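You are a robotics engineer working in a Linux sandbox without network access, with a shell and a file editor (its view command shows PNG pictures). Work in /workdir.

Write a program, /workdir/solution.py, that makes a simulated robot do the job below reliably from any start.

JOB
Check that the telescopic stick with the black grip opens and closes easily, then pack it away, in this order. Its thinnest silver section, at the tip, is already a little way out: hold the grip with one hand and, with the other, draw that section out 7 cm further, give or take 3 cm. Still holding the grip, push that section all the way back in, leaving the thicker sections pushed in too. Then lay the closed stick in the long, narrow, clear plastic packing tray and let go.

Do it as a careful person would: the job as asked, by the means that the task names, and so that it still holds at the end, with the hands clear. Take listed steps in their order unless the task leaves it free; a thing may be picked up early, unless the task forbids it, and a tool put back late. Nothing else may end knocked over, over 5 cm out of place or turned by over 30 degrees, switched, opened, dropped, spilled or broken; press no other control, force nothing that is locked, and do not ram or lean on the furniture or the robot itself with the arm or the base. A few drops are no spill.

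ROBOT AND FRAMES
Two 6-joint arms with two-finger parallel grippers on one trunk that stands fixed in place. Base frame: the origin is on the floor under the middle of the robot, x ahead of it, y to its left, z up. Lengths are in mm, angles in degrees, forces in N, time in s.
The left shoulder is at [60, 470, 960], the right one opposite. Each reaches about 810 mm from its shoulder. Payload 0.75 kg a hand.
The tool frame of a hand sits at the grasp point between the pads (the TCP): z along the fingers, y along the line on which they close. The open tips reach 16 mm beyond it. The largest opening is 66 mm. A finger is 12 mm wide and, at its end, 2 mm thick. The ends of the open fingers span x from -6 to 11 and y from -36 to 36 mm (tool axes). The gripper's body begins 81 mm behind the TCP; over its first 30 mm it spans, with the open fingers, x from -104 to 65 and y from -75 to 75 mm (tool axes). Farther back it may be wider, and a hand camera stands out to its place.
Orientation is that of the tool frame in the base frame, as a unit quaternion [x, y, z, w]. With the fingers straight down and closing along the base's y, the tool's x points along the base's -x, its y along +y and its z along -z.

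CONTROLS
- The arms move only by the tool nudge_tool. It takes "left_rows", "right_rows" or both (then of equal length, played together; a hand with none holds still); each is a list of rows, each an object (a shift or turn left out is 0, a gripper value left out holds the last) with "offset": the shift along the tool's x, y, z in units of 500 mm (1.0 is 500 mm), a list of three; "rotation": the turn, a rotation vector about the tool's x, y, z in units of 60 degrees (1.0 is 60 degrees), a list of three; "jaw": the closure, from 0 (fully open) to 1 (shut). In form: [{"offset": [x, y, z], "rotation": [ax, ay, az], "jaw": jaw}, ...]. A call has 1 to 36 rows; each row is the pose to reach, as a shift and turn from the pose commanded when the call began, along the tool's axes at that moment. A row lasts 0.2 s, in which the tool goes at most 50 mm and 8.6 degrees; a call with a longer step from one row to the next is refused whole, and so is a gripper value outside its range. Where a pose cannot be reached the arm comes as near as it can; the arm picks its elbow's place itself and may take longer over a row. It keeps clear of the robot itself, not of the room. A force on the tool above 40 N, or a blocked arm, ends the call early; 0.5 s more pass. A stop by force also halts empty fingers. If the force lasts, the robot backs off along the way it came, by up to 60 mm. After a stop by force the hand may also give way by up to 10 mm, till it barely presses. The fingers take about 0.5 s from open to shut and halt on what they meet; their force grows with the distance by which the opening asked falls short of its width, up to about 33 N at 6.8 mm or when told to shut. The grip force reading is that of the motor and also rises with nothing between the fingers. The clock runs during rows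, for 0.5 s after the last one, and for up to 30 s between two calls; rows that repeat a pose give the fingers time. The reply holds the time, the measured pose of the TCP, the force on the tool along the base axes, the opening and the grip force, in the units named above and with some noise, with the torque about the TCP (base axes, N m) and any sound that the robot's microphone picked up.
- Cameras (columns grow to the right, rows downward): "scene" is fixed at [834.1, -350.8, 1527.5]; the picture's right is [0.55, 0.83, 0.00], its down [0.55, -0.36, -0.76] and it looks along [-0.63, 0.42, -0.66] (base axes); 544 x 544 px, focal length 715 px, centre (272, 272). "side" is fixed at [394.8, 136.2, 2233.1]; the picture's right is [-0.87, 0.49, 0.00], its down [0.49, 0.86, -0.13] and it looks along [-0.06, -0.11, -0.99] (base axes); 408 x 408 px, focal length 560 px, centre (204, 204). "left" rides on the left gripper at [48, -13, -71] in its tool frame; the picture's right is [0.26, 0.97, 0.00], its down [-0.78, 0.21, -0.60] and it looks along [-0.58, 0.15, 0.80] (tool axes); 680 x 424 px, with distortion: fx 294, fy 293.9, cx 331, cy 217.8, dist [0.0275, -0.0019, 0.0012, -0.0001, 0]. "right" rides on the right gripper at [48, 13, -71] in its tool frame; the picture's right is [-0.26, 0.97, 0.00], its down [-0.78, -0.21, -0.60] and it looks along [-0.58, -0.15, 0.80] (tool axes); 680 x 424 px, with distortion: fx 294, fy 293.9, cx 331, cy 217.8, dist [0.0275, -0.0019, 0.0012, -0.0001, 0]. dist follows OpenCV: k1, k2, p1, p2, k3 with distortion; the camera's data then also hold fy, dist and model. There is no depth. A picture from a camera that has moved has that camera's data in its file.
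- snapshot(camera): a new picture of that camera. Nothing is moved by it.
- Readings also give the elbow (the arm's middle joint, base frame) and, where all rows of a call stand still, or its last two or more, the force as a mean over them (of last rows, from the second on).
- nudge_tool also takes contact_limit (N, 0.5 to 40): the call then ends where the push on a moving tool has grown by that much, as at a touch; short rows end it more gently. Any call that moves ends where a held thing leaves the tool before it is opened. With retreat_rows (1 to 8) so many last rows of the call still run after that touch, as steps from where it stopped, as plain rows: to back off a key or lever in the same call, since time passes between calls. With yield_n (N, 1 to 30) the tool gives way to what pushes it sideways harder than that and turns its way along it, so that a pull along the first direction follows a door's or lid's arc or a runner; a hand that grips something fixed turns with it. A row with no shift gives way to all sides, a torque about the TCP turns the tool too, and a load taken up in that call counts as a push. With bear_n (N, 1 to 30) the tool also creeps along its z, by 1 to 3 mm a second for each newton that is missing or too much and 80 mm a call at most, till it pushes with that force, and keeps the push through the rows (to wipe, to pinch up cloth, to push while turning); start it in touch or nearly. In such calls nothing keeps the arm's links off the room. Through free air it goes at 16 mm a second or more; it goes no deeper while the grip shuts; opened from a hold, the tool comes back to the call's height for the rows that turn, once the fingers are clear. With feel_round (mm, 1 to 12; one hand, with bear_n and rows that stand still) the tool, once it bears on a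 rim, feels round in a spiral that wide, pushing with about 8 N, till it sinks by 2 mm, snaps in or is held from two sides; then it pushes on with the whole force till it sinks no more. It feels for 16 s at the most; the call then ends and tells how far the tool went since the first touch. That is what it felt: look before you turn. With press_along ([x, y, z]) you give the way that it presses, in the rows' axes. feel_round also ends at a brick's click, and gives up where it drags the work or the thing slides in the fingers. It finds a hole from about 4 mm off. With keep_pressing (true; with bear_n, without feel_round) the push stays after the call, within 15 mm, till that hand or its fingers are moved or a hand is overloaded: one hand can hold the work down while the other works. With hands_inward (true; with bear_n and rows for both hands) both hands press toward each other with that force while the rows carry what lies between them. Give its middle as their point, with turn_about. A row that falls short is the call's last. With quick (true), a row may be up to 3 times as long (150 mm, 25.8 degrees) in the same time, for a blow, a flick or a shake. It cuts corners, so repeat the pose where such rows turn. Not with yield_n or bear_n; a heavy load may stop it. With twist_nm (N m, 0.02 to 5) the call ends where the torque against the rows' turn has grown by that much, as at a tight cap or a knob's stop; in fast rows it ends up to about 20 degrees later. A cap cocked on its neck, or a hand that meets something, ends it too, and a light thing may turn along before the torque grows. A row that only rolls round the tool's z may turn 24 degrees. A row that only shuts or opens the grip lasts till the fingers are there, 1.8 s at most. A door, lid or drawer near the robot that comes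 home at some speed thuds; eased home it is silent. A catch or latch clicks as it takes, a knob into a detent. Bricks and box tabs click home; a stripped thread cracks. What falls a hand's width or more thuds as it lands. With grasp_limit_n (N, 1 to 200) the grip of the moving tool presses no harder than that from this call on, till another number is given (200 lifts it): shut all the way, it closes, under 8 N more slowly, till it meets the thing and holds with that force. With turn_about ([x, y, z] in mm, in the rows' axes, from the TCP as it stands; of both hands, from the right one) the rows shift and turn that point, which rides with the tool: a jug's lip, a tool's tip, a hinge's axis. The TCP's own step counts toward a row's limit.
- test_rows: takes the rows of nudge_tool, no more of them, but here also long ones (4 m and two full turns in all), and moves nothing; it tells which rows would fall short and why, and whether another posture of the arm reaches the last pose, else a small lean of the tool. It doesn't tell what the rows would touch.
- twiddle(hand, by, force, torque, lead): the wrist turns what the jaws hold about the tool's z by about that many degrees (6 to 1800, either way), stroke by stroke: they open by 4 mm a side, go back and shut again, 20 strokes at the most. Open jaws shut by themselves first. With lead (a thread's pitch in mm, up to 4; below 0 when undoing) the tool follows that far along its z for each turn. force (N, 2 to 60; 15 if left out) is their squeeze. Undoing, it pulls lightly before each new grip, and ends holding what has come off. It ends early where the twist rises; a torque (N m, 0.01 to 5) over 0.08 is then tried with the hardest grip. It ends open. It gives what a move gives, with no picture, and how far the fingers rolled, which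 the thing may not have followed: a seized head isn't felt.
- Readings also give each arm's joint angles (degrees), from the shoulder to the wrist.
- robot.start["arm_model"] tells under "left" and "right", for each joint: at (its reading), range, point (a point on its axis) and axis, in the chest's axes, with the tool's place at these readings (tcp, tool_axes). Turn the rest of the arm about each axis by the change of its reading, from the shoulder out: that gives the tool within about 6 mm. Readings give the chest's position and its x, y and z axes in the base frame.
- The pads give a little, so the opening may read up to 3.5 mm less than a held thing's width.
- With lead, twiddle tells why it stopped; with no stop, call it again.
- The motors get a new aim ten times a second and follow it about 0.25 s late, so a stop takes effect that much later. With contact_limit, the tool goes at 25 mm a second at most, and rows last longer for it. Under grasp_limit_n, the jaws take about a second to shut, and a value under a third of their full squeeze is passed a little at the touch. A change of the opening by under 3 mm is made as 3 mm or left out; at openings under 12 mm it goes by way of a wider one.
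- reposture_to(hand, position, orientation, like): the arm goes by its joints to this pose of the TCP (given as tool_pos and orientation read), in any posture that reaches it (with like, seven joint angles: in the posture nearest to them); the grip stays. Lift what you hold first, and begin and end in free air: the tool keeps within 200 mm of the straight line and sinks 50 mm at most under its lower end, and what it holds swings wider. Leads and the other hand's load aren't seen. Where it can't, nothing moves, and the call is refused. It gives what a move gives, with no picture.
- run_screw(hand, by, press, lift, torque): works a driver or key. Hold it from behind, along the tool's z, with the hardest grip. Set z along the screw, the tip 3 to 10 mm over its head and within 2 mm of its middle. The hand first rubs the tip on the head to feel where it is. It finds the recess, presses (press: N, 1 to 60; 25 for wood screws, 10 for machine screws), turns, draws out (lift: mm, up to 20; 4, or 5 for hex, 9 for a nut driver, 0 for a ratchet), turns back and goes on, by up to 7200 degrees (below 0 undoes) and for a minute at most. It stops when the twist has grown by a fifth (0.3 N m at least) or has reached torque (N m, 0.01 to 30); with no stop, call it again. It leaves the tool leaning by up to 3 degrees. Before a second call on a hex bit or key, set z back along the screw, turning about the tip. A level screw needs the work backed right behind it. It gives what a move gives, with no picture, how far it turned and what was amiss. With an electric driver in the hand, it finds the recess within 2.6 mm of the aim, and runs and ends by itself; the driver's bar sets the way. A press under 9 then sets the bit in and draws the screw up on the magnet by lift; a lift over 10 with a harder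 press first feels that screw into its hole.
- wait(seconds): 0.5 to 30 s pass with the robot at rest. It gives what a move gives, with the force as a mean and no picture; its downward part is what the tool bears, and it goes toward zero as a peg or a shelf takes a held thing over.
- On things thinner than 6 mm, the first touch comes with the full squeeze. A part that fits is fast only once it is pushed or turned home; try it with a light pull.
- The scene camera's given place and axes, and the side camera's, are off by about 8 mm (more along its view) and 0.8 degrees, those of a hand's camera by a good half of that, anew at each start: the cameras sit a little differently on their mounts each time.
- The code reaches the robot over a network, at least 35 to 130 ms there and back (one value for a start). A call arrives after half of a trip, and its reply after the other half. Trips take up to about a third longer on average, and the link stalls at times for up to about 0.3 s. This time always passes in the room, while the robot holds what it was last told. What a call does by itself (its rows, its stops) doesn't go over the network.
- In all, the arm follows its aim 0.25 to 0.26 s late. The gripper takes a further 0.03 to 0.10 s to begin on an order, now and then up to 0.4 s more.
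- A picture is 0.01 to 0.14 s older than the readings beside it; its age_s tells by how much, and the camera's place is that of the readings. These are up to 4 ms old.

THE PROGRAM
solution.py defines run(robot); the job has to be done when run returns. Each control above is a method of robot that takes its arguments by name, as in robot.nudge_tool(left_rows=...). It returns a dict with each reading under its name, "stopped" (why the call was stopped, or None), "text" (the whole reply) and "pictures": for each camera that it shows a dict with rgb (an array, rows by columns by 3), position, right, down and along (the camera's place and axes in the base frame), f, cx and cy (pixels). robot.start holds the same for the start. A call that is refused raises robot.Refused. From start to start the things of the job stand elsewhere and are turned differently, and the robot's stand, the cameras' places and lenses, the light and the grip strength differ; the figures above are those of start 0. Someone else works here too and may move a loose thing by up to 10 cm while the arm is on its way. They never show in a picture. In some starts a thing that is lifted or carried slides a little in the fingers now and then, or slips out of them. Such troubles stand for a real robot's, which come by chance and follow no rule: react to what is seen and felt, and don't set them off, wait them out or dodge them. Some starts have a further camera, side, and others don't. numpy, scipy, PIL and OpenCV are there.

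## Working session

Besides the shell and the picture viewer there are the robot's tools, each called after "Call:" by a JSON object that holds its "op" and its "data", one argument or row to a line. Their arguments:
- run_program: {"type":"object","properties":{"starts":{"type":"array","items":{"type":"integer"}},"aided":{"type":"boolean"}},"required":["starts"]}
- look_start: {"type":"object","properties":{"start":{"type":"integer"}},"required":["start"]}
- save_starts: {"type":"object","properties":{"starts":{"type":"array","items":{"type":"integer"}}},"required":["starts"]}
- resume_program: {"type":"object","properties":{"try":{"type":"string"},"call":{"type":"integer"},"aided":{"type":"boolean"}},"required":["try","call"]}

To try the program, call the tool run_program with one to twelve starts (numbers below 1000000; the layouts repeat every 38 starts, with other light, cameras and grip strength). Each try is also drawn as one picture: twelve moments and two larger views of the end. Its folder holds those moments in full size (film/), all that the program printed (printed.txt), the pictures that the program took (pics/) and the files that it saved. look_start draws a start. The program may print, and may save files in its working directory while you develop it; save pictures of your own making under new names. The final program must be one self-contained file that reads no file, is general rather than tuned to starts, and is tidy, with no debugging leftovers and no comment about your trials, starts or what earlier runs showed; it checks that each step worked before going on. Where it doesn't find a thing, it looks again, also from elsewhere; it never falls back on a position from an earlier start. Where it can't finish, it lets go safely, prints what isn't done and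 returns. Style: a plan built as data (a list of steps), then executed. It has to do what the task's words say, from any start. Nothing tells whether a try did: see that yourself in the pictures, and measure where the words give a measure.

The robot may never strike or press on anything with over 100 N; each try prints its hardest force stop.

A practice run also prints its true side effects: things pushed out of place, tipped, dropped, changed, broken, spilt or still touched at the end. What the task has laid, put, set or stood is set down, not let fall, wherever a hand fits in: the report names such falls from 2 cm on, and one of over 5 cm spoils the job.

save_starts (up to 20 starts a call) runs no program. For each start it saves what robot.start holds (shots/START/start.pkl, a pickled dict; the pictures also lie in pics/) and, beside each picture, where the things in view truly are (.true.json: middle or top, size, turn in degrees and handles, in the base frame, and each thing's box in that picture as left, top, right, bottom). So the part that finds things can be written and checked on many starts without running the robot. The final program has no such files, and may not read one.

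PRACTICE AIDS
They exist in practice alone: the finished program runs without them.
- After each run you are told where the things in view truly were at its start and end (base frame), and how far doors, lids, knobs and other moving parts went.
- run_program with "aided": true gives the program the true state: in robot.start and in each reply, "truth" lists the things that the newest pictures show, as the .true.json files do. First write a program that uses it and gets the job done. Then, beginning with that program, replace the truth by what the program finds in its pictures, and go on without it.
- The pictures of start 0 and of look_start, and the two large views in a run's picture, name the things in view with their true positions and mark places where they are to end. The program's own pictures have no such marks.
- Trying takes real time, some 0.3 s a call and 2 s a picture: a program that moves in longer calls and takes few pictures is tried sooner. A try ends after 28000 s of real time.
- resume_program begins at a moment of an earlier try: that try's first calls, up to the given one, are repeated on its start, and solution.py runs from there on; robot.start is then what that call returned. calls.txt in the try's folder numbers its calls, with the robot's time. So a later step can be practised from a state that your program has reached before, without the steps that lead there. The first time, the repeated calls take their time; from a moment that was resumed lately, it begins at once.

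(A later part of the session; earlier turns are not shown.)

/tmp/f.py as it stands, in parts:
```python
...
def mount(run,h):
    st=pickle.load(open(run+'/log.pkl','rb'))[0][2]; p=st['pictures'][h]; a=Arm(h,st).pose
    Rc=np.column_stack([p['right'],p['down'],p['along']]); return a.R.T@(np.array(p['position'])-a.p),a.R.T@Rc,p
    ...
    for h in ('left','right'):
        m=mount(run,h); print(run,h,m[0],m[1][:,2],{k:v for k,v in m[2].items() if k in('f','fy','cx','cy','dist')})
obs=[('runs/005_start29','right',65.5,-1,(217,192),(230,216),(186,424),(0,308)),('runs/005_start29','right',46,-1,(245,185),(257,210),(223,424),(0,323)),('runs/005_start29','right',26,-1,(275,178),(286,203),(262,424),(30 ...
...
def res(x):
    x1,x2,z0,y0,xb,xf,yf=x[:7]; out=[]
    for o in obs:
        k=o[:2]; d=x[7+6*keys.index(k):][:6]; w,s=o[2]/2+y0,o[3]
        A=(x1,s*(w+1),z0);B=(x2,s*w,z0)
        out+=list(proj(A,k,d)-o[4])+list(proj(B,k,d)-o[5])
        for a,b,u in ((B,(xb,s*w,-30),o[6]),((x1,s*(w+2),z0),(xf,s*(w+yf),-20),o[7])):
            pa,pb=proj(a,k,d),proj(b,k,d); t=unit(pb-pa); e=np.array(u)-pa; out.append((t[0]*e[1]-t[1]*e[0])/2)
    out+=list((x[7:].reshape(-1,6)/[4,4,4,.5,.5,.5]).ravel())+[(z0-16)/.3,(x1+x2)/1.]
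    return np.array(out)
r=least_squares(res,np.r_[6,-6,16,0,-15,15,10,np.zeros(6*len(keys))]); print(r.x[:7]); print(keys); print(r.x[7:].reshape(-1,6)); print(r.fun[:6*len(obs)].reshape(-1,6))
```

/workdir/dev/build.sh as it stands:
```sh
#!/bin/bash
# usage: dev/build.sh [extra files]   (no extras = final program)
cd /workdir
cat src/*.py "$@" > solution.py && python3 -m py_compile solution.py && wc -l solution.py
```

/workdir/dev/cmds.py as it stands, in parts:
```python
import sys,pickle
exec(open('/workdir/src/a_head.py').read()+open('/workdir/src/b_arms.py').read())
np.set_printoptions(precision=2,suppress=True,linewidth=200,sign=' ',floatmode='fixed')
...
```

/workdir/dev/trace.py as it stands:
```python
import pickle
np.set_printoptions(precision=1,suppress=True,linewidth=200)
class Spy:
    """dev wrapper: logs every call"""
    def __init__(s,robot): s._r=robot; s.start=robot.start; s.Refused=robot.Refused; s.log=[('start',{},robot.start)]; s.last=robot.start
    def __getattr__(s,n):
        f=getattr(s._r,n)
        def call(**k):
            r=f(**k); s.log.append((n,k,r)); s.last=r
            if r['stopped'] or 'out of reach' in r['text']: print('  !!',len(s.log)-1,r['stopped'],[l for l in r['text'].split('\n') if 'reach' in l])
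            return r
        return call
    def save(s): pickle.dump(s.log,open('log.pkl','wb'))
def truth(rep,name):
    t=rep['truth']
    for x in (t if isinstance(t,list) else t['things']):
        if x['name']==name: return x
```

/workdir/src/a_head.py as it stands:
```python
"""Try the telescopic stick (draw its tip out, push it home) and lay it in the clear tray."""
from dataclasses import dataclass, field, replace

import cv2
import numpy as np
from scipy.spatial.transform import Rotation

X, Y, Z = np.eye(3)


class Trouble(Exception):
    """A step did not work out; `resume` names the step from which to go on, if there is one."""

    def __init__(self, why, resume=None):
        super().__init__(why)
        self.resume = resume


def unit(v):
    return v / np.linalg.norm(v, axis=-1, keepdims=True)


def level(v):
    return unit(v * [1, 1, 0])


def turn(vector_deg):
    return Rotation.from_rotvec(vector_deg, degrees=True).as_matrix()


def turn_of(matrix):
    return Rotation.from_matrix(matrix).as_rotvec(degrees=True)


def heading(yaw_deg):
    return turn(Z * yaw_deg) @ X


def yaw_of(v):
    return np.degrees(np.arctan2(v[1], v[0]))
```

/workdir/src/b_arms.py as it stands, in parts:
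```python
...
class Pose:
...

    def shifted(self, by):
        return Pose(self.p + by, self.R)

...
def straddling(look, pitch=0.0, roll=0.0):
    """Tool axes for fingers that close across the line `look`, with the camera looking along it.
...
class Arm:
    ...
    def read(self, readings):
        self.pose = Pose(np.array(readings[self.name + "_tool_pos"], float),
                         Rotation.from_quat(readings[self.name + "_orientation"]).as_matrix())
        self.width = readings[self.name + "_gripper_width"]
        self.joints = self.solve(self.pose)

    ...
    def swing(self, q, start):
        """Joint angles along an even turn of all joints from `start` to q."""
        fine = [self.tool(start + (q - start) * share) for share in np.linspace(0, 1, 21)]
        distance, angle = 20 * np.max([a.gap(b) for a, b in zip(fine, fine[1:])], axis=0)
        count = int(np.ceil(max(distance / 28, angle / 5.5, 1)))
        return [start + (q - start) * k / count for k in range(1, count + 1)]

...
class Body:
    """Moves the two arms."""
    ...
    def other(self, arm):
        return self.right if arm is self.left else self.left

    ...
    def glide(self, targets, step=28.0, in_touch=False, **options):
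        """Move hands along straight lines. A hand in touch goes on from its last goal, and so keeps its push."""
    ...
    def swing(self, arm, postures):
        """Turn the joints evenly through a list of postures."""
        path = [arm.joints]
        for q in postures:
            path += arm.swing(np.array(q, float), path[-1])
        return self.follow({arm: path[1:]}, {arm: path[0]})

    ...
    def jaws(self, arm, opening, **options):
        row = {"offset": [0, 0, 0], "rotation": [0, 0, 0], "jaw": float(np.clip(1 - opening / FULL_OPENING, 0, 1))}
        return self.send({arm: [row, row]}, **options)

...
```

```bash
cd /workdir && sed -i 's/\[0\]\[2\]/[0][-1]/' /tmp/f.py && python3 /tmp/f.py
```

```text
runs/005_start29 left [ 48.14 -12.73 -70.82] [-0.58  0.15  0.8 ] {'f': 294.0, 'cx': 331.0, 'cy': 217.8, 'fy': 293.9, 'dist': array([ 0.03, -0.  ,  0.  , -0.  ,  0.  ])}
runs/005_start29 right [ 48.4   13.48 -71.15] [-0.58 -0.16  0.8 ] {'f': 294.0, 'cx': 331.0, 'cy': 217.8, 'fy': 293.9, 'dist': array([ 0.03, -0.  ,  0.  , -0.  ,  0.  ])}
runs/007_start24 left [ 48.36 -12.36 -71.06] [-0.58  0.15  0.8 ] {'f': 294.0, 'cx': 331.0, 'cy': 217.8, 'fy': 293.9, 'dist': array([ 0.03, -0.  ,  0.  , -0.  ,  0.  ])}
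runs/007_start24 right [ 48.65  13.43 -71.02] [-0.58 -0.15  0.8 ] {'f': 294.0, 'cx': 331.0, 'cy': 217.8, 'fy': 293.9, 'dist': array([ 0.03, -0.  ,  0.  , -0.  ,  0.  ])}
runs/007_start2 left [ 48.37 -13.13 -70.72] [-0.58  0.15  0.8 ] {'f': 294.0, 'cx': 331.0, 'cy': 217.8, 'fy': 293.9, 'dist': array([ 0.03, -0.  ,  0.  , -0.  ,  0.  ])}
runs/007_start2 right [ 49.25  12.28 -71.23] [-0.58 -0.15  0.8 ] {'f': 294.0, 'cx': 331.0, 'cy': 217.8, 'fy': 293.9, 'dist': array([ 0.03, -0.  ,  0.  , -0.  ,  0.  ])}
runs/003_start8 left [ 48.25 -12.69 -70.79] [-0.58  0.15  0.8 ] {'f': 294.0, 'cx': 331.0, 'cy': 217.8, 'fy': 293.9, 'dist': array([ 0.03, -0.  ,  0.  , -0.  ,  0.  ])}
runs/003_start8 right [ 48.54  13.28 -71.05] [-0.58 -0.15  0.8 ] {'f': 294.0, 'cx': 331.0, 'cy': 217.8, 'fy': 293.9, 'dist': array([ 0.03, -0.  ,  0.  , -0.  ,  0.  ])}
[  5.19  -4.76  16.04   0.78 -10.35  15.2    8.99]
[('runs/005_start29', 'left'), ('runs/005_start29', 'right'), ('runs/007_start2', 'right'), ('runs/007_start24', 'left'), ('runs/007_start24', 'right')]
[[-1.92  8.25 -3.28  1.3  -2.33 -0.77]
 [-3.1  -0.87  2.08  0.64  1.55  0.74]
 [ 0.98 -7.78 -1.65  1.65  1.58  2.17]
 [-3.84  4.84 -0.14  0.1  -2.09 -0.88]
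 [-6.02 -3.75 -2.86 -0.71  0.76  0.99]]
[[-0.23  0.28  3.   -0.85 -5.8   0.76]
 [-0.72  0.46  2.13 -1.05 -2.13  3.33]
 [-1.9   0.29  0.49 -0.55  2.86 -1.31]
 [ 0.01  0.52  2.39  0.42  0.72 -2.63]
 [-2.01 -0.64  0.51 -0.58  2.42 -1.71]
 [-4.11 -0.86 -2.4  -0.59  2.92  2.34]
 [ 1.04  0.47 -1.21  0.21  0.92  0.32]
 [ 2.06  0.83  0.14  0.12 -3.33 -0.44]
 [-0.7   0.79  3.01 -0.93 -3.24  0.62]
 [ 0.51  0.21 -1.27 -0.07  1.01 -0.52]
 [-1.87 -0.7   0.36  0.43  2.47 -1.68]
 [ 0.16  1.3  -1.44 -0.42  1.05 -0.47]
 [ 2.18  0.03  0.5  -1.07 -3.35  0.74]]
```

```bash
cd /workdir && python3 - <<'E'
s=open('/tmp/f.py').read()
s=s.replace("x1,x2,z0,y0,xb,xf,yf=x[:7]","x1,x2,z0,y0,xb,xf,yf,yb,ya=x[:9]").replace("x[7+6","x[9+6").replace("x[7:]","x[9:]").replace("(xb,s*w,-30)","(xb,s*(w+yb),-30)").replace("s*(w+1),z0","s*(w+ya),z0").replace("s*(w+2),z0","s*(w+ya),z0").replace("15,10,np","15,10,0,1,np").replace("r.x[:7]","r.x[:9]")
s=s.replace("    m=mount(run,h); print","    m=mount(run,h); 0 and print")
open('/tmp/f.py','w').write(s)
E
python3 /tmp/f.py
```

```text
[  5.18  -4.46  15.92  -0.43 -19.82  13.54  13.38   4.84   0.21]
[('runs/005_start29', 'left'), ('runs/005_start29', 'right'), ('runs/007_start2', 'right'), ('runs/007_start24', 'left'), ('runs/007_start24', 'right')]
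[[-3.74  4.85  2.07  0.38 -0.41 -0.51]
 [-4.41  0.32  6.02  0.2   1.06  0.47]
 [ 0.05 -6.81  1.2   1.09  0.86  1.93]
 [-6.16  2.87  4.18 -0.08 -0.91 -0.54]
 [-8.79 -1.68  1.59 -0.65 -0.52  0.42]]
[[-0.49  0.18  0.86 -0.36 -2.29  1.54]
 [ 0.07  0.21  0.94 -0.65 -1.34  3.38]
 [ 0.09 -0.14  0.37 -0.26  0.21 -2.92]
 [-0.01  0.02 -0.43  0.18  2.76 -1.16]
 [ 0.4  -0.49 -0.03 -0.34  0.17 -0.57]
 [ 0.4  -0.13 -0.95  0.05 -3.4   2.13]
 [ 0.1   0.04 -0.66  0.35  0.87 -0.07]
 [ 0.19  0.12 -0.18  0.11  0.23  0.6 ]
 [-0.6  -0.12  1.34 -0.91 -1.4   0.  ]
 [-1.12  0.5  -0.06  0.44  1.99 -0.97]
 [-0.24 -0.48 -0.85  0.74  2.28 -1.56]
 [-0.23  0.72 -0.06 -0.2  -0.42  0.04]
 [ 0.68  0.58  1.5  -1.23 -3.27  0.86]]
```

```bash
cd /workdir && python3 - <<'E'
s=open('src/a_head.py').read()
s=s.replace("    return Rotation.from_rotvec(vector_deg, degrees=True).as_matrix()","    return cv2.Rodrigues(np.radians(vector_deg))[0]")
open('src/a_head.py','w').write(s)
s=open('src/b_arms.py').read()
s=s.replace('''    def shifted(self, by):
''','''    def __matmul__(self, other):
        return Pose(self.p + self.R @ other.p, self.R @ other.R)

    def inverse(self):
        return Pose(-self.R.T @ self.p, self.R.T)

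    def carry(self, points):
        return self.p + points @ self.R.T

    def shifted(self, by):
''')
open('src/b_arms.py','w').write(s)
E
cat > dev/e5.py <<'E'
RIGHT_READY=(20,0,92,19,81,-72); LEFT_READY=(57,38,42,0,92,-33)
def run(robot):
    robot=Spy(robot)
    try:
        b=Body(robot); L,R=b.left,b.right
        b.swing(R,[RIGHT_READY]); b.swing(L,[LEFT_READY])
        S=np.array(truth(robot.start,'telescopic stick')['centre'])
        b.glide({R:Pose(np.array([S[0]+10,-280,1000.]),straddling(Y,10)),L:Pose(np.array([460,90,990.]),straddling(-Y,0))})
        for w in (66,50,34,20):
            for a in (L,R):
                if w<66: b.jaws(a,w)
                robot.snapshot(camera=a.name)
    finally: robot.save()
E
dev/build.sh dev/trace.py dev/e5.py
```

```text
276 solution.py
```

Call:
{"op": "run_program", "data": {
  "starts": [11,20,23,25,30,31],
  "aided": true
}}

```text
start 11: the program ran to its end; ended at 17 s after 17 calls; force stops 0; side effects: none; picture: runs/008_start11/film.png
truly, at the start (base frame, mm): telescopic stick middle [456.0, 89.0, 940.0], turned -79.0 degrees; stick tip section middle [442.0, 13.0, 940.0], slid to 35.0 (shut 0.0, open 218.0); clear packing tray middle [572.0, -47.0, 937.0], turned 75.0 degrees; stick fourth section middle [452.0, 68.0, 940.0], slid to 0.0 (shut 0.0, open 218.0); stick third section middle [453.0, 72.0, 940.0], slid to 0.0 (shut 0.0, open 218.0); stick second section middle [454.0, 76.0, 940.0], slid to 0.0 (shut 0.0, open 218.0); stick first section middle [454.0, 80.0, 940.0], slid to 0.0 (shut 0.0, open 218.0); wrist cord middle [546.0, 231.0, 932.0]; zip case lid middle [512.0, 306.0, 945.0], turned to 167.3 degrees (shut 0.0, open 178.0); lid pocket cord middle [516.0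, 307.0, 950.0]; white charging lead middle [495.0, 325.0, 940.0]; lid pocket cord middle [532.0, 309.0, 950.0]; lid pocket cord middle [545.0, 310.0, 950.0]; quick start card middle [546.0, 310.0, 943.0], turned 95.0 degrees; lid pocket cord middle [558.0, 311.0, 950.0]; small white plug middle [553.0, 321.0, 944.0], turned 95.0 degrees
truly, at the end (base frame, mm): telescopic stick middle [456.0, 89.0, 940.0], turned -79.0 degrees; stick tip section middle [442.0, 13.0, 940.0], slid to 35.0 (shut 0.0, open 218.0); clear packing tray middle [572.0, -47.0, 937.0], turned 75.0 degrees; wrist cord middle [546.0, 231.0, 932.0]; camera light button middle [680.0, 39.0, 956.0], slid to -0.0 (shut 0.0, open 2.0); zip case lid middle [512.0, 306.0, 945.0], turned to 167.3 degrees (shut 0.0, open 178.0); inspection camera middle [680.0, 39.0, 943.0], turned 98.0 degrees; camera power button middle [682.0, 22.0, 956.0], slid to -0.0 (shut 0.0, open 2.0); mirror tip middle [695.0, -225.0, 952.0], turned 68.0 degrees; quick start card middle [546.0, 310.0, 943.0], turned 95.0 degrees; white charging lead middle [495.0, 325.0, 940.0]; magnet tip middle [710.0, -180.0, 956.0], turned 63.0 degrees; hook tip middle [695.0, -135.0, 960.0], turned 59.0 degrees; zip case middle [504.0, 393.0, 940.0], turned 95.0 degrees; viewer power button middle [792.0, 66.0, 949.0], slid to -0.0 (shut 0.0, open 2.0); cradle lead middle [762.0, 245.0, 933.0]
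truly, parts that move: stick tip section slides from 0 (shut) to 218 (open) mm: 35 at the start, 35 to 35 on the way, 35 at the end; stick fourth section slides from 0 (shut) to 218 (open) mm: 0 at the start, 0 to 0 on the way, 0 at the end; stick third section slides from 0 (shut) to 218 (open) mm: 0 at the start, 0 to 0 on the way, 0 at the end; stick second section slides from 0 (shut) to 218 (open) mm: 0 at the start, 0 to 0 on the way, 0 at the end; stick first section slides from 0 (shut) to 218 (open) mm: 0 at the start, 0 to 0 on the way, 0 at the end; zip case lid turns from 0 (shut) to 178 (open) degrees: 167.3 at the start, 167.3 to 167.3 on the way, 167.3 at the end; camera light button slides from 0 (shut) to 2 (open) mm: -0 at the start, -0 to -0 on the way, -0 at the end; camera power button slides from 0 (shut) to 2 (open) mm: -0 at the start, -0 to -0 on the way, -0 at the end

start 20: the program ran to its end; ended at 18 s after 17 calls; force stops 0; side effects: none; picture: runs/008_start20/film.png
truly, at the start (base frame, mm): telescopic stick middle [456.0, 138.0, 940.0], turned -79.0 degrees; stick tip section middle [442.0, 63.0, 940.0], slid to 35.0 (shut 0.0, open 218.0); clear packing tray middle [602.0, 43.0, 937.0], turned 87.0 degrees; wrist cord middle [546.0, 280.0, 932.0]; zip case lid middle [512.0, 355.0, 945.0], turned to 167.3 degrees (shut 0.0, open 178.0); lid pocket cord middle [516.0, 357.0, 950.0]; white charging lead middle [495.0, 375.0, 940.0]; lid pocket cord middle [532.0, 358.0, 950.0]; lid pocket cord middle [545.0, 360.0, 950.0]; quick start card middle [546.0, 360.0, 943.0], turned 95.0 degrees; lid pocket cord middle [558.0, 361.0, 950.0]; small white plug middle [554.0, 371.0, 944.0], turned 95.0 degrees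; big white plug middle [549.0, 385.0, 941.0], turned 95.0 degrees; zip case middle [504.0, 442.0, 940.0], turned 95.0 degrees
truly, at the end (base frame, mm): telescopic stick middle [456.0, 138.0, 940.0], turned -79.0 degrees; stick tip section middle [442.0, 63.0, 940.0], slid to 35.0 (shut 0.0, open 218.0); clear packing tray middle [602.0, 43.0, 937.0], turned 87.0 degrees; camera light button middle [680.0, 89.0, 956.0], slid to -0.0 (shut 0.0, open 2.0); wrist cord middle [546.0, 280.0, 932.0]; camera power button middle [682.0, 72.0, 956.0], slid to -0.0 (shut 0.0, open 2.0); inspection camera middle [680.0, 89.0, 943.0], turned 98.0 degrees; mirror tip middle [695.0, -175.0, 952.0], turned 68.0 degrees; zip case lid middle [512.0, 355.0, 945.0], turned to 167.3 degrees (shut 0.0, open 178.0); lid pocket cord middle [516.0, 357.0, 950.0]; lid pocket cord middle [532.0, 358.0, 950.0]; lid pocket cord middle [545.0, 360.0, 950.0]; quick start card middle [546.0, 360.0, 943.0], turned 95.0 degrees; hook tip middle [695.0, -85.0, 960.0], turned 59.0 degrees; magnet tip middle [710.0, -130.0, 956.0], turned 63.0 degrees; lid pocket cord middle [558.0, 361.0, 950.0]
truly, parts that move: stick tip section slides from 0 (shut) to 218 (open) mm: 35 at the start, 35 to 35 on the way, 35 at the end; zip case lid turns from 0 (shut) to 178 (open) degrees: 167.3 at the start, 167.3 to 167.3 on the way, 167.3 at the end; camera power button slides from 0 (shut) to 2 (open) mm: -0 at the start, -0 to -0 on the way, -0 at the end; camera light button slides from 0 (shut) to 2 (open) mm: -0 at the start, -0 to -0 on the way, -0 at the end; stick fourth section slides from 0 (shut) to 218 (open) mm: 0 at the start, 0 to 0 on the way, 0 at the end; stick third section slides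 from 0 (shut) to 218 (open) mm: 0 at the start, 0 to 0 on the way, 0 at the end; stick second section slides from 0 (shut) to 218 (open) mm: 0 at the start, 0 to 0 on the way, 0 at the end; stick first section slides from 0 (shut) to 218 (open) mm: 0 at the start, 0 to 0 on the way, 0 at the end

start 23: the program ran to its end; ended at 18 s after 17 calls; force stops 0; side effects: none; picture: runs/008_start23/film.png
truly, at the start (base frame, mm): telescopic stick middle [456.0, 139.0, 940.0], turned -79.0 degrees; stick tip section middle [442.0, 63.0, 940.0], slid to 35.0 (shut 0.0, open 218.0); clear packing tray middle [565.0, -11.0, 937.0], turned 93.0 degrees; foam windscreen middle [248.0, 382.0, 1300.0], turned 72.0 degrees; microphone middle [285.0, 412.0, 1254.0], turned to 0.0 degrees (shut 0.0, open 25.0); wrist cord middle [546.0, 281.0, 932.0]; zip case lid middle [512.0, 356.0, 945.0], turned to 167.3 degrees (shut 0.0, open 178.0); lid pocket cord middle [516.0, 357.0, 950.0]; white charging lead middle [495.0, 375.0, 940.0]; lid pocket cord middle [532.0, 359.0, 950.0]; lid pocket cord middle [545.0, 360.0, 950.0]; quick start card middle [546.0, 360.0, 943.0], turned 95.0 degrees; lid pocket cord middle [558.0, 361.0, 950.0]; small white plug middle [553.0, 371.0, 944.0], turned 95.0 degrees; big white plug middle [549.0, 386.0, 941.0], turned 95.0 degrees; camera light button middle [680.0, 89.0, 956.0], slid to -0.0 (shut 0.0, open 2.0)
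truly, at the end (base frame, mm): telescopic stick middle [456.0, 139.0, 940.0], turned -79.0 degrees; stick tip section middle [442.0, 63.0, 940.0], slid to 35.0 (shut 0.0, open 218.0); clear packing tray middle [565.0, -11.0, 937.0], turned 93.0 degrees; wrist cord middle [546.0, 281.0, 932.0]; camera light button middle [680.0, 89.0, 956.0], slid to -0.0 (shut 0.0, open 2.0); inspection camera middle [680.0, 89.0, 943.0], turned 98.0 degrees; camera power button middle [682.0, 72.0, 956.0], slid to -0.0 (shut 0.0, open 2.0); mirror tip middle [695.0, -175.0, 952.0], turned 68.0 degrees; zip case lid middle [512.0, 356.0, 945.0], turned to 167.3 degrees (shut 0.0, open 178.0); lid pocket cord middle [516.0, 357.0, 950.0]; lid pocket cord middle [532.0, 359.0, 950.0]; lid pocket cord middle [545.0, 360.0, 950.0]; quick start card middle [546.0, 360.0, 943.0], turned 95.0 degrees; lid pocket cord middle [558.0, 361.0, 950.0]; white charging lead middle [495.0, 375.0, 940.0]; hook tip middle [695.0, -85.0, 960.0], turned 59.0 degrees
truly, parts that move: stick tip section slides from 0 (shut) to 218 (open) mm: 35 at the start, 35 to 35 on the way, 35 at the end; microphone turns from 0 (shut) to 25 (open) degrees: 0 at the start, 0 to 0 on the way, 0 at the end; zip case lid turns from 0 (shut) to 178 (open) degrees: 167.3 at the start, 167.3 to 167.3 on the way, 167.3 at the end; camera light button slides from 0 (shut) to 2 (open) mm: -0 at the start, -0 to -0 on the way, -0 at the end; camera power button slides from 0 (shut) to 2 (open) mm: -0 at the start, -0 to -0 on the way, -0 at the end; stick fourth section slides from 0 (shut) to 218 (open) mm: 0 at the start, 0 to 0 on the way, 0 at the end; stick third section slides from 0 (shut) to 218 (open) mm: 0 at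 the start, 0 to 0 on the way, 0 at the end; stick second section slides from 0 (shut) to 218 (open) mm: 0 at the start, 0 to 0 on the way, 0 at the end

start 25: the program ran to its end; ended at 17 s after 17 calls; force stops 0; side effects: none; picture: runs/008_start25/film.png
truly, at the start (base frame, mm): telescopic stick middle [456.0, 138.0, 940.0], turned -79.0 degrees; stick tip section middle [442.0, 63.0, 940.0], slid to 35.0 (shut 0.0, open 218.0); clear packing tray middle [588.0, 27.0, 937.0], turned -105.0 degrees; stick fourth section middle [452.0, 118.0, 940.0], slid to 0.0 (shut 0.0, open 218.0); stick third section middle [453.0, 122.0, 940.0], slid to 0.0 (shut 0.0, open 218.0); wrist cord middle [546.0, 280.0, 932.0]; zip case lid middle [512.0, 355.0, 945.0], turned to 167.3 degrees (shut 0.0, open 178.0); lid pocket cord middle [516.0, 357.0, 950.0]; white charging lead middle [495.0, 375.0, 940.0]; lid pocket cord middle [532.0, 358.0, 950.0]; lid pocket cord middle [545.0, 360.0, 950.0]; quick start card middle [546.0, 360.0, 943.0], turned 95.0 degrees; lid pocket cord middle [558.0, 361.0, 950.0]; small white plug middle [554.0, 371.0, 944.0], turned 95.0 degrees; big white plug middle [549.0, 385.0, 941.0], turned 95.0 degrees
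truly, at the end (base frame, mm): telescopic stick middle [456.0, 138.0, 940.0], turned -79.0 degrees; stick tip section middle [442.0, 63.0, 940.0], slid to 35.0 (shut 0.0, open 218.0); clear packing tray middle [588.0, 27.0, 937.0], turned -105.0 degrees; wrist cord middle [546.0, 280.0, 932.0]; inspection camera middle [680.0, 89.0, 943.0], turned 98.0 degrees; mirror tip middle [695.0, -175.0, 952.0], turned 68.0 degrees; zip case lid middle [512.0, 355.0, 945.0], turned to 167.3 degrees (shut 0.0, open 178.0); lid pocket cord middle [516.0, 357.0, 950.0]; lid pocket cord middle [532.0, 358.0, 950.0]; lid pocket cord middle [545.0, 360.0, 950.0]; hook tip middle [695.0, -85.0, 960.0], turned 59.0 degrees; quick start card middle [546.0, 360.0, 943.0], turned 95.0 degrees; lid pocket cord middle [558.0, 361.0, 950.0]; white charging lead middle [495.0, 375.0, 940.0]; magnet tip middle [710.0, -130.0, 956.0], turned 63.0 degrees; small white plug middle [554.0, 371.0, 944.0], turned 95.0 degrees
truly, parts that move: stick tip section slides from 0 (shut) to 218 (open) mm: 35 at the start, 35 to 35 on the way, 35 at the end; stick fourth section slides from 0 (shut) to 218 (open) mm: 0 at the start, 0 to 0 on the way, 0 at the end; stick third section slides from 0 (shut) to 218 (open) mm: 0 at the start, 0 to 0 on the way, 0 at the end; zip case lid turns from 0 (shut) to 178 (open) degrees: 167.3 at the start, 167.3 to 167.3 on the way, 167.3 at the end; camera power button slides from 0 (shut) to 2 (open) mm: -0 at the start, -0 to -0 on the way, -0 at the end; stick second section slides from 0 (shut) to 218 (open) mm: 0 at the start, 0 to 0 on the way, 0 at the end; stick first section slides from 0 (shut) to 218 (open) mm: 0 at the start, 0 to 0 on the way, 0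 at the end

start 30: the program ran to its end; ended at 18 s after 17 calls; force stops 0; side effects: none; picture: runs/008_start30/film.png
truly, at the start (base frame, mm): telescopic stick middle [456.0, 88.0, 940.0], turned -79.0 degrees; stick tip section middle [442.0, 13.0, 940.0], slid to 35.0 (shut 0.0, open 218.0); clear packing tray middle [584.0, 20.0, 937.0], turned -88.0 degrees; wrist cord middle [546.0, 230.0, 932.0]; zip case lid middle [512.0, 305.0, 945.0], turned to 167.3 degrees (shut 0.0, open 178.0); lid pocket cord middle [516.0, 307.0, 950.0]; white charging lead middle [495.0, 325.0, 940.0]; lid pocket cord middle [532.0, 308.0, 950.0]; lid pocket cord middle [545.0, 310.0, 950.0]; quick start card middle [546.0, 310.0, 943.0], turned 95.0 degrees; lid pocket cord middle [558.0, 311.0, 950.0]; small white plug middle [554.0, 321.0, 944.0], turned 95.0 degrees; big white plug middle [549.0, 335.0, 941.0], turned 95.0 degrees; zip case middle [504.0, 392.0, 940.0], turned 95.0 degrees; warranty card middle [397.0, 455.0, 930.0], turned 107.0 degrees; camera light button middle [680.0, 39.0, 956.0], slid to -0.0 (shut 0.0, open 2.0)
truly, at the end (base frame, mm): telescopic stick middle [456.0, 88.0, 940.0], turned -79.0 degrees; stick tip section middle [442.0, 13.0, 940.0], slid to 35.0 (shut 0.0, open 218.0); clear packing tray middle [584.0, 20.0, 937.0], turned -88.0 degrees; wrist cord middle [546.0, 230.0, 932.0]; camera light button middle [680.0, 39.0, 956.0], slid to -0.0 (shut 0.0, open 2.0); zip case lid middle [512.0, 305.0, 945.0], turned to 167.3 degrees (shut 0.0, open 178.0); lid pocket cord middle [516.0, 307.0, 950.0]; inspection camera middle [680.0, 39.0, 943.0], turned 98.0 degrees; camera power button middle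 [682.0, 22.0, 956.0], slid to -0.0 (shut 0.0, open 2.0); lid pocket cord middle [532.0, 308.0, 950.0]; lid pocket cord middle [545.0, 310.0, 950.0]; quick start card middle [546.0, 310.0, 943.0], turned 95.0 degrees; white charging lead middle [495.0, 325.0, 940.0]; lid pocket cord middle [558.0, 311.0, 950.0]; mirror tip middle [695.0, -225.0, 952.0], turned 68.0 degrees; small white plug middle [554.0, 321.0, 944.0], turned 95.0 degrees
truly, parts that move: stick tip section slides from 0 (shut) to 218 (open) mm: 35 at the start, 35 to 35 on the way, 35 at the end; zip case lid turns from 0 (shut) to 178 (open) degrees: 167.3 at the start, 167.3 to 167.3 on the way, 167.3 at the end; camera light button slides from 0 (shut) to 2 (open) mm: -0 at the start, -0 to -0 on the way, -0 at the end; camera power button slides from 0 (shut) to 2 (open) mm: -0 at the start, -0 to -0 on the way, -0 at the end; stick first section slides from 0 (shut) to 218 (open) mm: 0 at the start, 0 to 0 on the way, 0 at the end; stick second section slides from 0 (shut) to 218 (open) mm: 0 at the start, 0 to 0 on the way, 0 at the end; stick third section slides from 0 (shut) to 218 (open) mm: 0 at the start, 0 to 0 on the way, 0 at the end; stick fourth section slides from 0 (shut) to 218 (open) mm: 0 at the start, 0 to 0 on the way, 0 at the end

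start 31: the program ran to its end; ended at 17 s after 17 calls; force stops 0; side effects: none; picture: runs/008_start31/film.png
truly, at the start (base frame, mm): telescopic stick middle [456.0, 138.0, 940.0], turned -79.0 degrees; stick tip section middle [442.0, 63.0, 940.0], slid to 35.0 (shut 0.0, open 218.0); clear packing tray middle [593.0, -70.0, 937.0], turned 103.0 degrees; stick fourth section middle [452.0, 118.0, 940.0], slid to 0.0 (shut 0.0, open 218.0); stick third section middle [453.0, 122.0, 940.0], slid to 0.0 (shut 0.0, open 218.0); wrist cord middle [546.0, 280.0, 932.0]; zip case lid middle [512.0, 355.0, 945.0], turned to 167.3 degrees (shut 0.0, open 178.0); lid pocket cord middle [516.0, 357.0, 950.0]; lid pocket cord middle [532.0, 358.0, 950.0]; lid pocket cord middle [545.0, 360.0, 950.0]; quick start card middle [546.0, 360.0, 943.0], turned 95.0 degrees; lid pocket cord middle [558.0, 361.0, 950.0]; small white plug middle [554.0, 371.0, 944.0], turned 95.0 degrees; big white plug middle [549.0, 385.0, 941.0], turned 95.0 degrees; zip case middle [504.0, 442.0, 940.0], turned 95.0 degrees
truly, at the end (base frame, mm): telescopic stick middle [456.0, 138.0, 940.0], turned -79.0 degrees; stick tip section middle [442.0, 63.0, 940.0], slid to 35.0 (shut 0.0, open 218.0); clear packing tray middle [593.0, -70.0, 937.0], turned 103.0 degrees; wrist cord middle [546.0, 280.0, 932.0]; camera light button middle [680.0, 89.0, 956.0], slid to -0.0 (shut 0.0, open 2.0); inspection camera middle [680.0, 89.0, 943.0], turned 98.0 degrees; camera power button middle [682.0, 72.0, 956.0], slid to -0.0 (shut 0.0, open 2.0); mirror tip middle [695.0, -175.0, 952.0], turned 68.0 degrees; zip case lid middle [512.0, 355.0, 945.0], turned to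 167.3 degrees (shut 0.0, open 178.0); quick start card middle [546.0, 360.0, 943.0], turned 95.0 degrees; hook tip middle [695.0, -85.0, 960.0], turned 59.0 degrees; magnet tip middle [710.0, -130.0, 956.0], turned 63.0 degrees; viewer power button middle [792.0, 116.0, 949.0], slid to -0.0 (shut 0.0, open 2.0); camera viewer middle [805.0, 65.0, 939.0], turned 85.0 degrees; practice drain pipe middle [748.0, -490.0, 990.0], turned 90.0 degrees; zip case middle [504.0, 442.0, 940.0], turned 95.0 degrees
truly, parts that move: stick tip section slides from 0 (shut) to 218 (open) mm: 35 at the start, 35 to 35 on the way, 35 at the end; stick fourth section slides from 0 (shut) to 218 (open) mm: 0 at the start, 0 to 0 on the way, 0 at the end; stick third section slides from 0 (shut) to 218 (open) mm: 0 at the start, 0 to 0 on the way, 0 at the end; zip case lid turns from 0 (shut) to 178 (open) degrees: 167.3 at the start, 167.3 to 167.3 on the way, 167.3 at the end; camera power button slides from 0 (shut) to 2 (open) mm: -0 at the start, -0 to -0 on the way, -0 at the end; camera light button slides from 0 (shut) to 2 (open) mm: -0 at the start, -0 to -0 on the way, -0 at the end; stick second section slides from 0 (shut) to 218 (open) mm: 0 at the start, 0 to 0 on the way, 0 at the end; stick first section slides from 0 (shut) to 218 (open) mm: 0 at the start, 0 to 0 on the way, 0 at the end
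```

```bash
cd /workdir
cat > src/c_sight.py <<'E'


# ---------------------------------------------------------------- pictures and shapes

TABLE_TOP = 930.0
DARK_EDGE, PALE_LINE, PALE_PATCH = range(3)
PROBE = np.dtype([("part", "U12"), ("kind", int), ("slides", bool), ("point", float, 3), ("outward", float, 3),
                  ("tangent", float, 3), ("inner", float), ("outer", float), ("half", float)])

# The stick, in mm from the middle of its thickest section toward the tip: (from, to, radius there, radius here).
GRIP = (-136.0, 4.0, 10.0, 10.0)
COLLARS = (132.0, 152.0, 9.0, 5.6)
CAP = (156.0, 167.0, 7.6, 7.6)
TUBE_RADIUS, TIP_RADIUS = 8.2, 4.3
STICK_REAR, STICK_FRONT = -142.0, 174.0

# The tray, in mm from the middle of its foot.
TRAY_HALF_LENGTH, TRAY_HALF_WIDTH, TRAY_HEIGHT = 164.0, 17.0, 14.0
TRAY_RIBS, RIB_HEIGHT = (-135.0, -70.0, 20.0, 110.0), 3.0

# A finger's outline in tool axes, y counted from its pad: front edge, the two corners of its end, back edge.
FINGER = np.array([[13.5, 13.4, -20.0], [5.2, 0.2, 16.0], [-4.5, -0.4, 16.0], [-19.8, 4.4, -30.0]])


class View:
    """One picture, as maps of how dark and how colourless each pixel is compared with the wooden top."""

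    def __init__(self, name, picture):
        self.name = name
        axes = np.column_stack([picture["right"], picture["down"], picture["along"]])
        self.given = Pose(np.array(picture["position"], float), Rotation.from_matrix(axes).as_matrix())
        self.focal = np.array([picture["f"], picture.get("fy") or picture["f"]])
        self.centre = np.array([picture["cx"], picture["cy"]])
        self.bulge = picture["dist"][:2] if picture.get("dist") is not None else (0.0, 0.0)
        rgb = cv2.GaussianBlur(np.asarray(picture["rgb"], np.float32), (0, 0), 0.7)
        red, blue = rgb[..., 0], rgb[..., 2]
        warmth, chroma = 2 * red - blue, (red - blue) / (red + blue + 10)
        wood = (chroma > 0.1) & (red > 0.6 * np.percentile(red, 97))
        wood_warmth, wood_chroma = (np.median(m[wood]) if wood.any() else d for m, d in ((warmth, 280), (chroma, 0.25)))
        self.dark = np.clip((1 - np.sqrt(np.clip(warmth / wood_warmth, 0, 1))) / 0.7, 0, 1).astype(np.float32)
        self.pale = (np.clip(1 - chroma / wood_chroma, -0.2, 1) * np.clip((0.62 - self.dark) / 0.15, 0, 1)).astype(np.float32)

    def pixels(self, points):
        """Where points, given in the camera's axes, show in the picture."""
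        flat = np.clip(points[..., :2] / np.maximum(points[..., 2:], 2.0), -4, 4)
        r2 = np.minimum((flat ** 2).sum(-1, keepdims=True), 3.0)
        return self.centre + self.focal * flat * (1 + self.bulge[0] * r2 + self.bulge[1] * r2 * r2)


def sample(image, pixels, beyond=0.0):
    grid = pixels.reshape(-1, pixels.shape[-2], 2).astype(np.float32)
    return cv2.remap(image, grid, None, cv2.INTER_LINEAR, borderValue=beyond).reshape(pixels.shape[:-1])


def probes(part, kind, points, outward, tangent, inner, outer, half=0.0):
    """Points on an outline, each with the distances at which the thing and its surroundings are expected."""
    made = np.zeros(len(points), PROBE)
    for name, value in zip(PROBE.names, (part, kind, part == "cap", points, outward, tangent, inner, outer, half)):
        made[name] = value
    return made


def stick_outline(eye, out):
    """Probes of the stick as seen from `eye` (in its own axes), with its tip section `out` mm out."""
    near = unit(eye * [0, 1, 1])
    across = np.cross(X, near)

    def radial(angles):
        return np.outer(np.cos(angles), near) + np.outer(np.sin(angles), across)

    def sides(part, shape, count, shift):
        start, end, r0, r1 = shape
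        slope = (r1 - r0) / (end - start)
        graze = np.arccos(np.clip((r0 + slope * (eye[0] - shift - start)) / (eye @ near), -0.8, 0.8))
        along = (np.arange(count) + 0.5) / count * (end - start)
        return [probes(part, DARK_EDGE, np.outer(start + along, X) + np.outer(r0 + slope * along, way), way,
                       unit(X + slope * way), r1 / 2, 5.0) for way in radial([graze, -graze])]

    def end(part, at, facing, radius, neck, shift):
        angles = np.radians([-45, -22, 0, 22, 45])
        if (eye[0] - shift - at) * facing < 0 or neck:
            radius = radius if (eye[0] - shift - at) * facing < 0 else neck
            return probes(part, DARK_EDGE, at * X + radius * radial(angles), facing * X, radial(angles + np.pi / 2), 4.0, 6.0)
        ways = -radial(np.radians([-65, -50, 50, 65]))
        return probes(part, DARK_EDGE, at * X + radius * ways, ways, np.cross(X, ways), 3.0, 5.0)

    tube = np.outer(np.linspace(GRIP[1] + 10, COLLARS[0] - 10, 7), X) + 0.7 * TUBE_RADIUS * near
    return np.concatenate([
        *sides("grip", GRIP, 14, 0), *sides("collars", COLLARS, 3, 0), *sides("cap", CAP, 3, out),
        end("butt", GRIP[0], -1, GRIP[2] - 1, 0, 0), end("grip end", GRIP[1], 1, GRIP[3] - 0.5, TUBE_RADIUS, 0),
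        end("collars", COLLARS[0], -1, COLLARS[2], TUBE_RADIUS, 0), end("cap", CAP[1], 1, CAP[3], 0, out),
        *([end("collars", COLLARS[1], 1, COLLARS[3], TIP_RADIUS, 0)] if out > 12 else []),
        *(probes("tube", PALE_PATCH, tube, way * across, X, 0.0, TUBE_RADIUS + 6) for way in (1, -1))])


def tray_outline(eye, out):
    made = []
    for way in (1, -1):
        side = np.outer(np.linspace(-0.95, 0.95, 20) * TRAY_HALF_LENGTH, X) + [0, way * TRAY_HALF_WIDTH, TRAY_HEIGHT]
        end = np.outer(np.linspace(-11, 11, 6), Y) + [way * TRAY_HALF_LENGTH, 0, TRAY_HEIGHT]
        ribs = np.array([[x, y * way, RIB_HEIGHT] for x in TRAY_RIBS for y in (-8, -2, 5)])
        made += [probes("rim", PALE_LINE, side, way * Y, X, 5.0, 7.0, 1.0),
                 probes("ends", PALE_LINE, end, way * X, Y, 5.0, 9.0, 1.0),
                 probes("ribs", PALE_LINE, ribs, way * X, Y, 0.0, 10.0, 3.0)]
    return np.concatenate(made)


def finger_corners(opening, way):
    return (FINGER + Y * opening / 2) * [1, way, 1]


def finger_outline(opening):
    made = []
    for way in (1, -1):
        front, first, second, back = finger_corners(opening, way)
        for part, start, end, shares, outward in (("front", first, front, np.linspace(0.08, 0.6, 7), X + Z / 3),
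                                                  ("end", first, second, np.linspace(0.25, 0.75, 4), -way * Y + Z),
                                                  ("back", second, back, np.linspace(0.08, 0.6, 7), -way * Y)):
            made.append(probes(f"{part} {way}", DARK_EDGE, start + np.outer(shares, end - start), unit(outward),
                               unit(end - start), 3.0, 4.0))
    return np.concatenate(made)
E
cat > dev/load.py <<'E'
import sys,pickle,glob,os,time,json
for _f in sorted(glob.glob('/workdir/src/*.py')): exec(compile(open(_f).read(),_f,'exec'))
np.set_printoptions(precision=1,suppress=True,linewidth=200)
def truth(rep,name):
    t=rep['truth']
    for x in (t if isinstance(t,list) else t['things']):
        if x['name']==name: return x
LAY={l[0]:l for l in pickle.load(open('/workdir/dev/layouts.pkl','rb'))}
def shot(n): return pickle.load(open(f'/workdir/shots/{n}/start.pkl','rb'))
E
cat > /tmp/t.py <<'E'
exec(open('/workdir/dev/load.py').read())
rows=[]
for n in (0,2,11,24,25,30,34,36):
    st=shot(n); _,S,T,yaw,_=LAY[n]
    for c in ('scene',):
        v=View(c,st['pictures'][c]); u=heading(yaw); w=np.cross(Z,u)
        a,b=np.meshgrid(np.arange(-200,200,.33),np.arange(-35,35,.33)); P=np.array([T[0],T[1],934])+a[...,None]*u+b[...,None]*w
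        px=v.pixels(v.given.inverse().carry(P)); rows.append(np.clip(sample(v.pale,px)*255,0,255))
        prof=sample(v.pale,px)[80:132].mean(0); from scipy.signal import find_peaks
        pk=find_peaks(cv2.GaussianBlur(prof[None],(0,0),5)[0],prominence=0.06)[0]; print(n,yaw,a[0][pk])
cv2.imwrite('/tmp/m.png',np.vstack(rows)[::2])
E
python3 /tmp/t.py
```

```text
0 -84.0 [-181.8 -117.8  -28.4   60.   124.4  147.2]
2 -92.0 [-155.1 -112.2  -21.8   68.   133.3  174.6]
11 75.0 [-175.2 -108.9  -19.5   69.9  134.6  155.4]
24 93.0 [-189.4 -127.4  -36.6   53.8  118.8  144.9]
25 -105.0 [-166.  -121.5  -32.7   55.8  119.8  158.4]
30 -88.0 [-151.5 -101.7  -11.2   79.8  145.5  183.1]
34 85.0 [-167.  -104.   -12.9   78.5  144.5  168.6]
36 96.0 [-187.5 -122.1  -31.    60.4  126.   147.5  184.5][ WARN:0@0.863] global loadsave.cpp:1063 imwrite_ Unsupported depth image for selected encoder is fallbacked to CV_8U.
```

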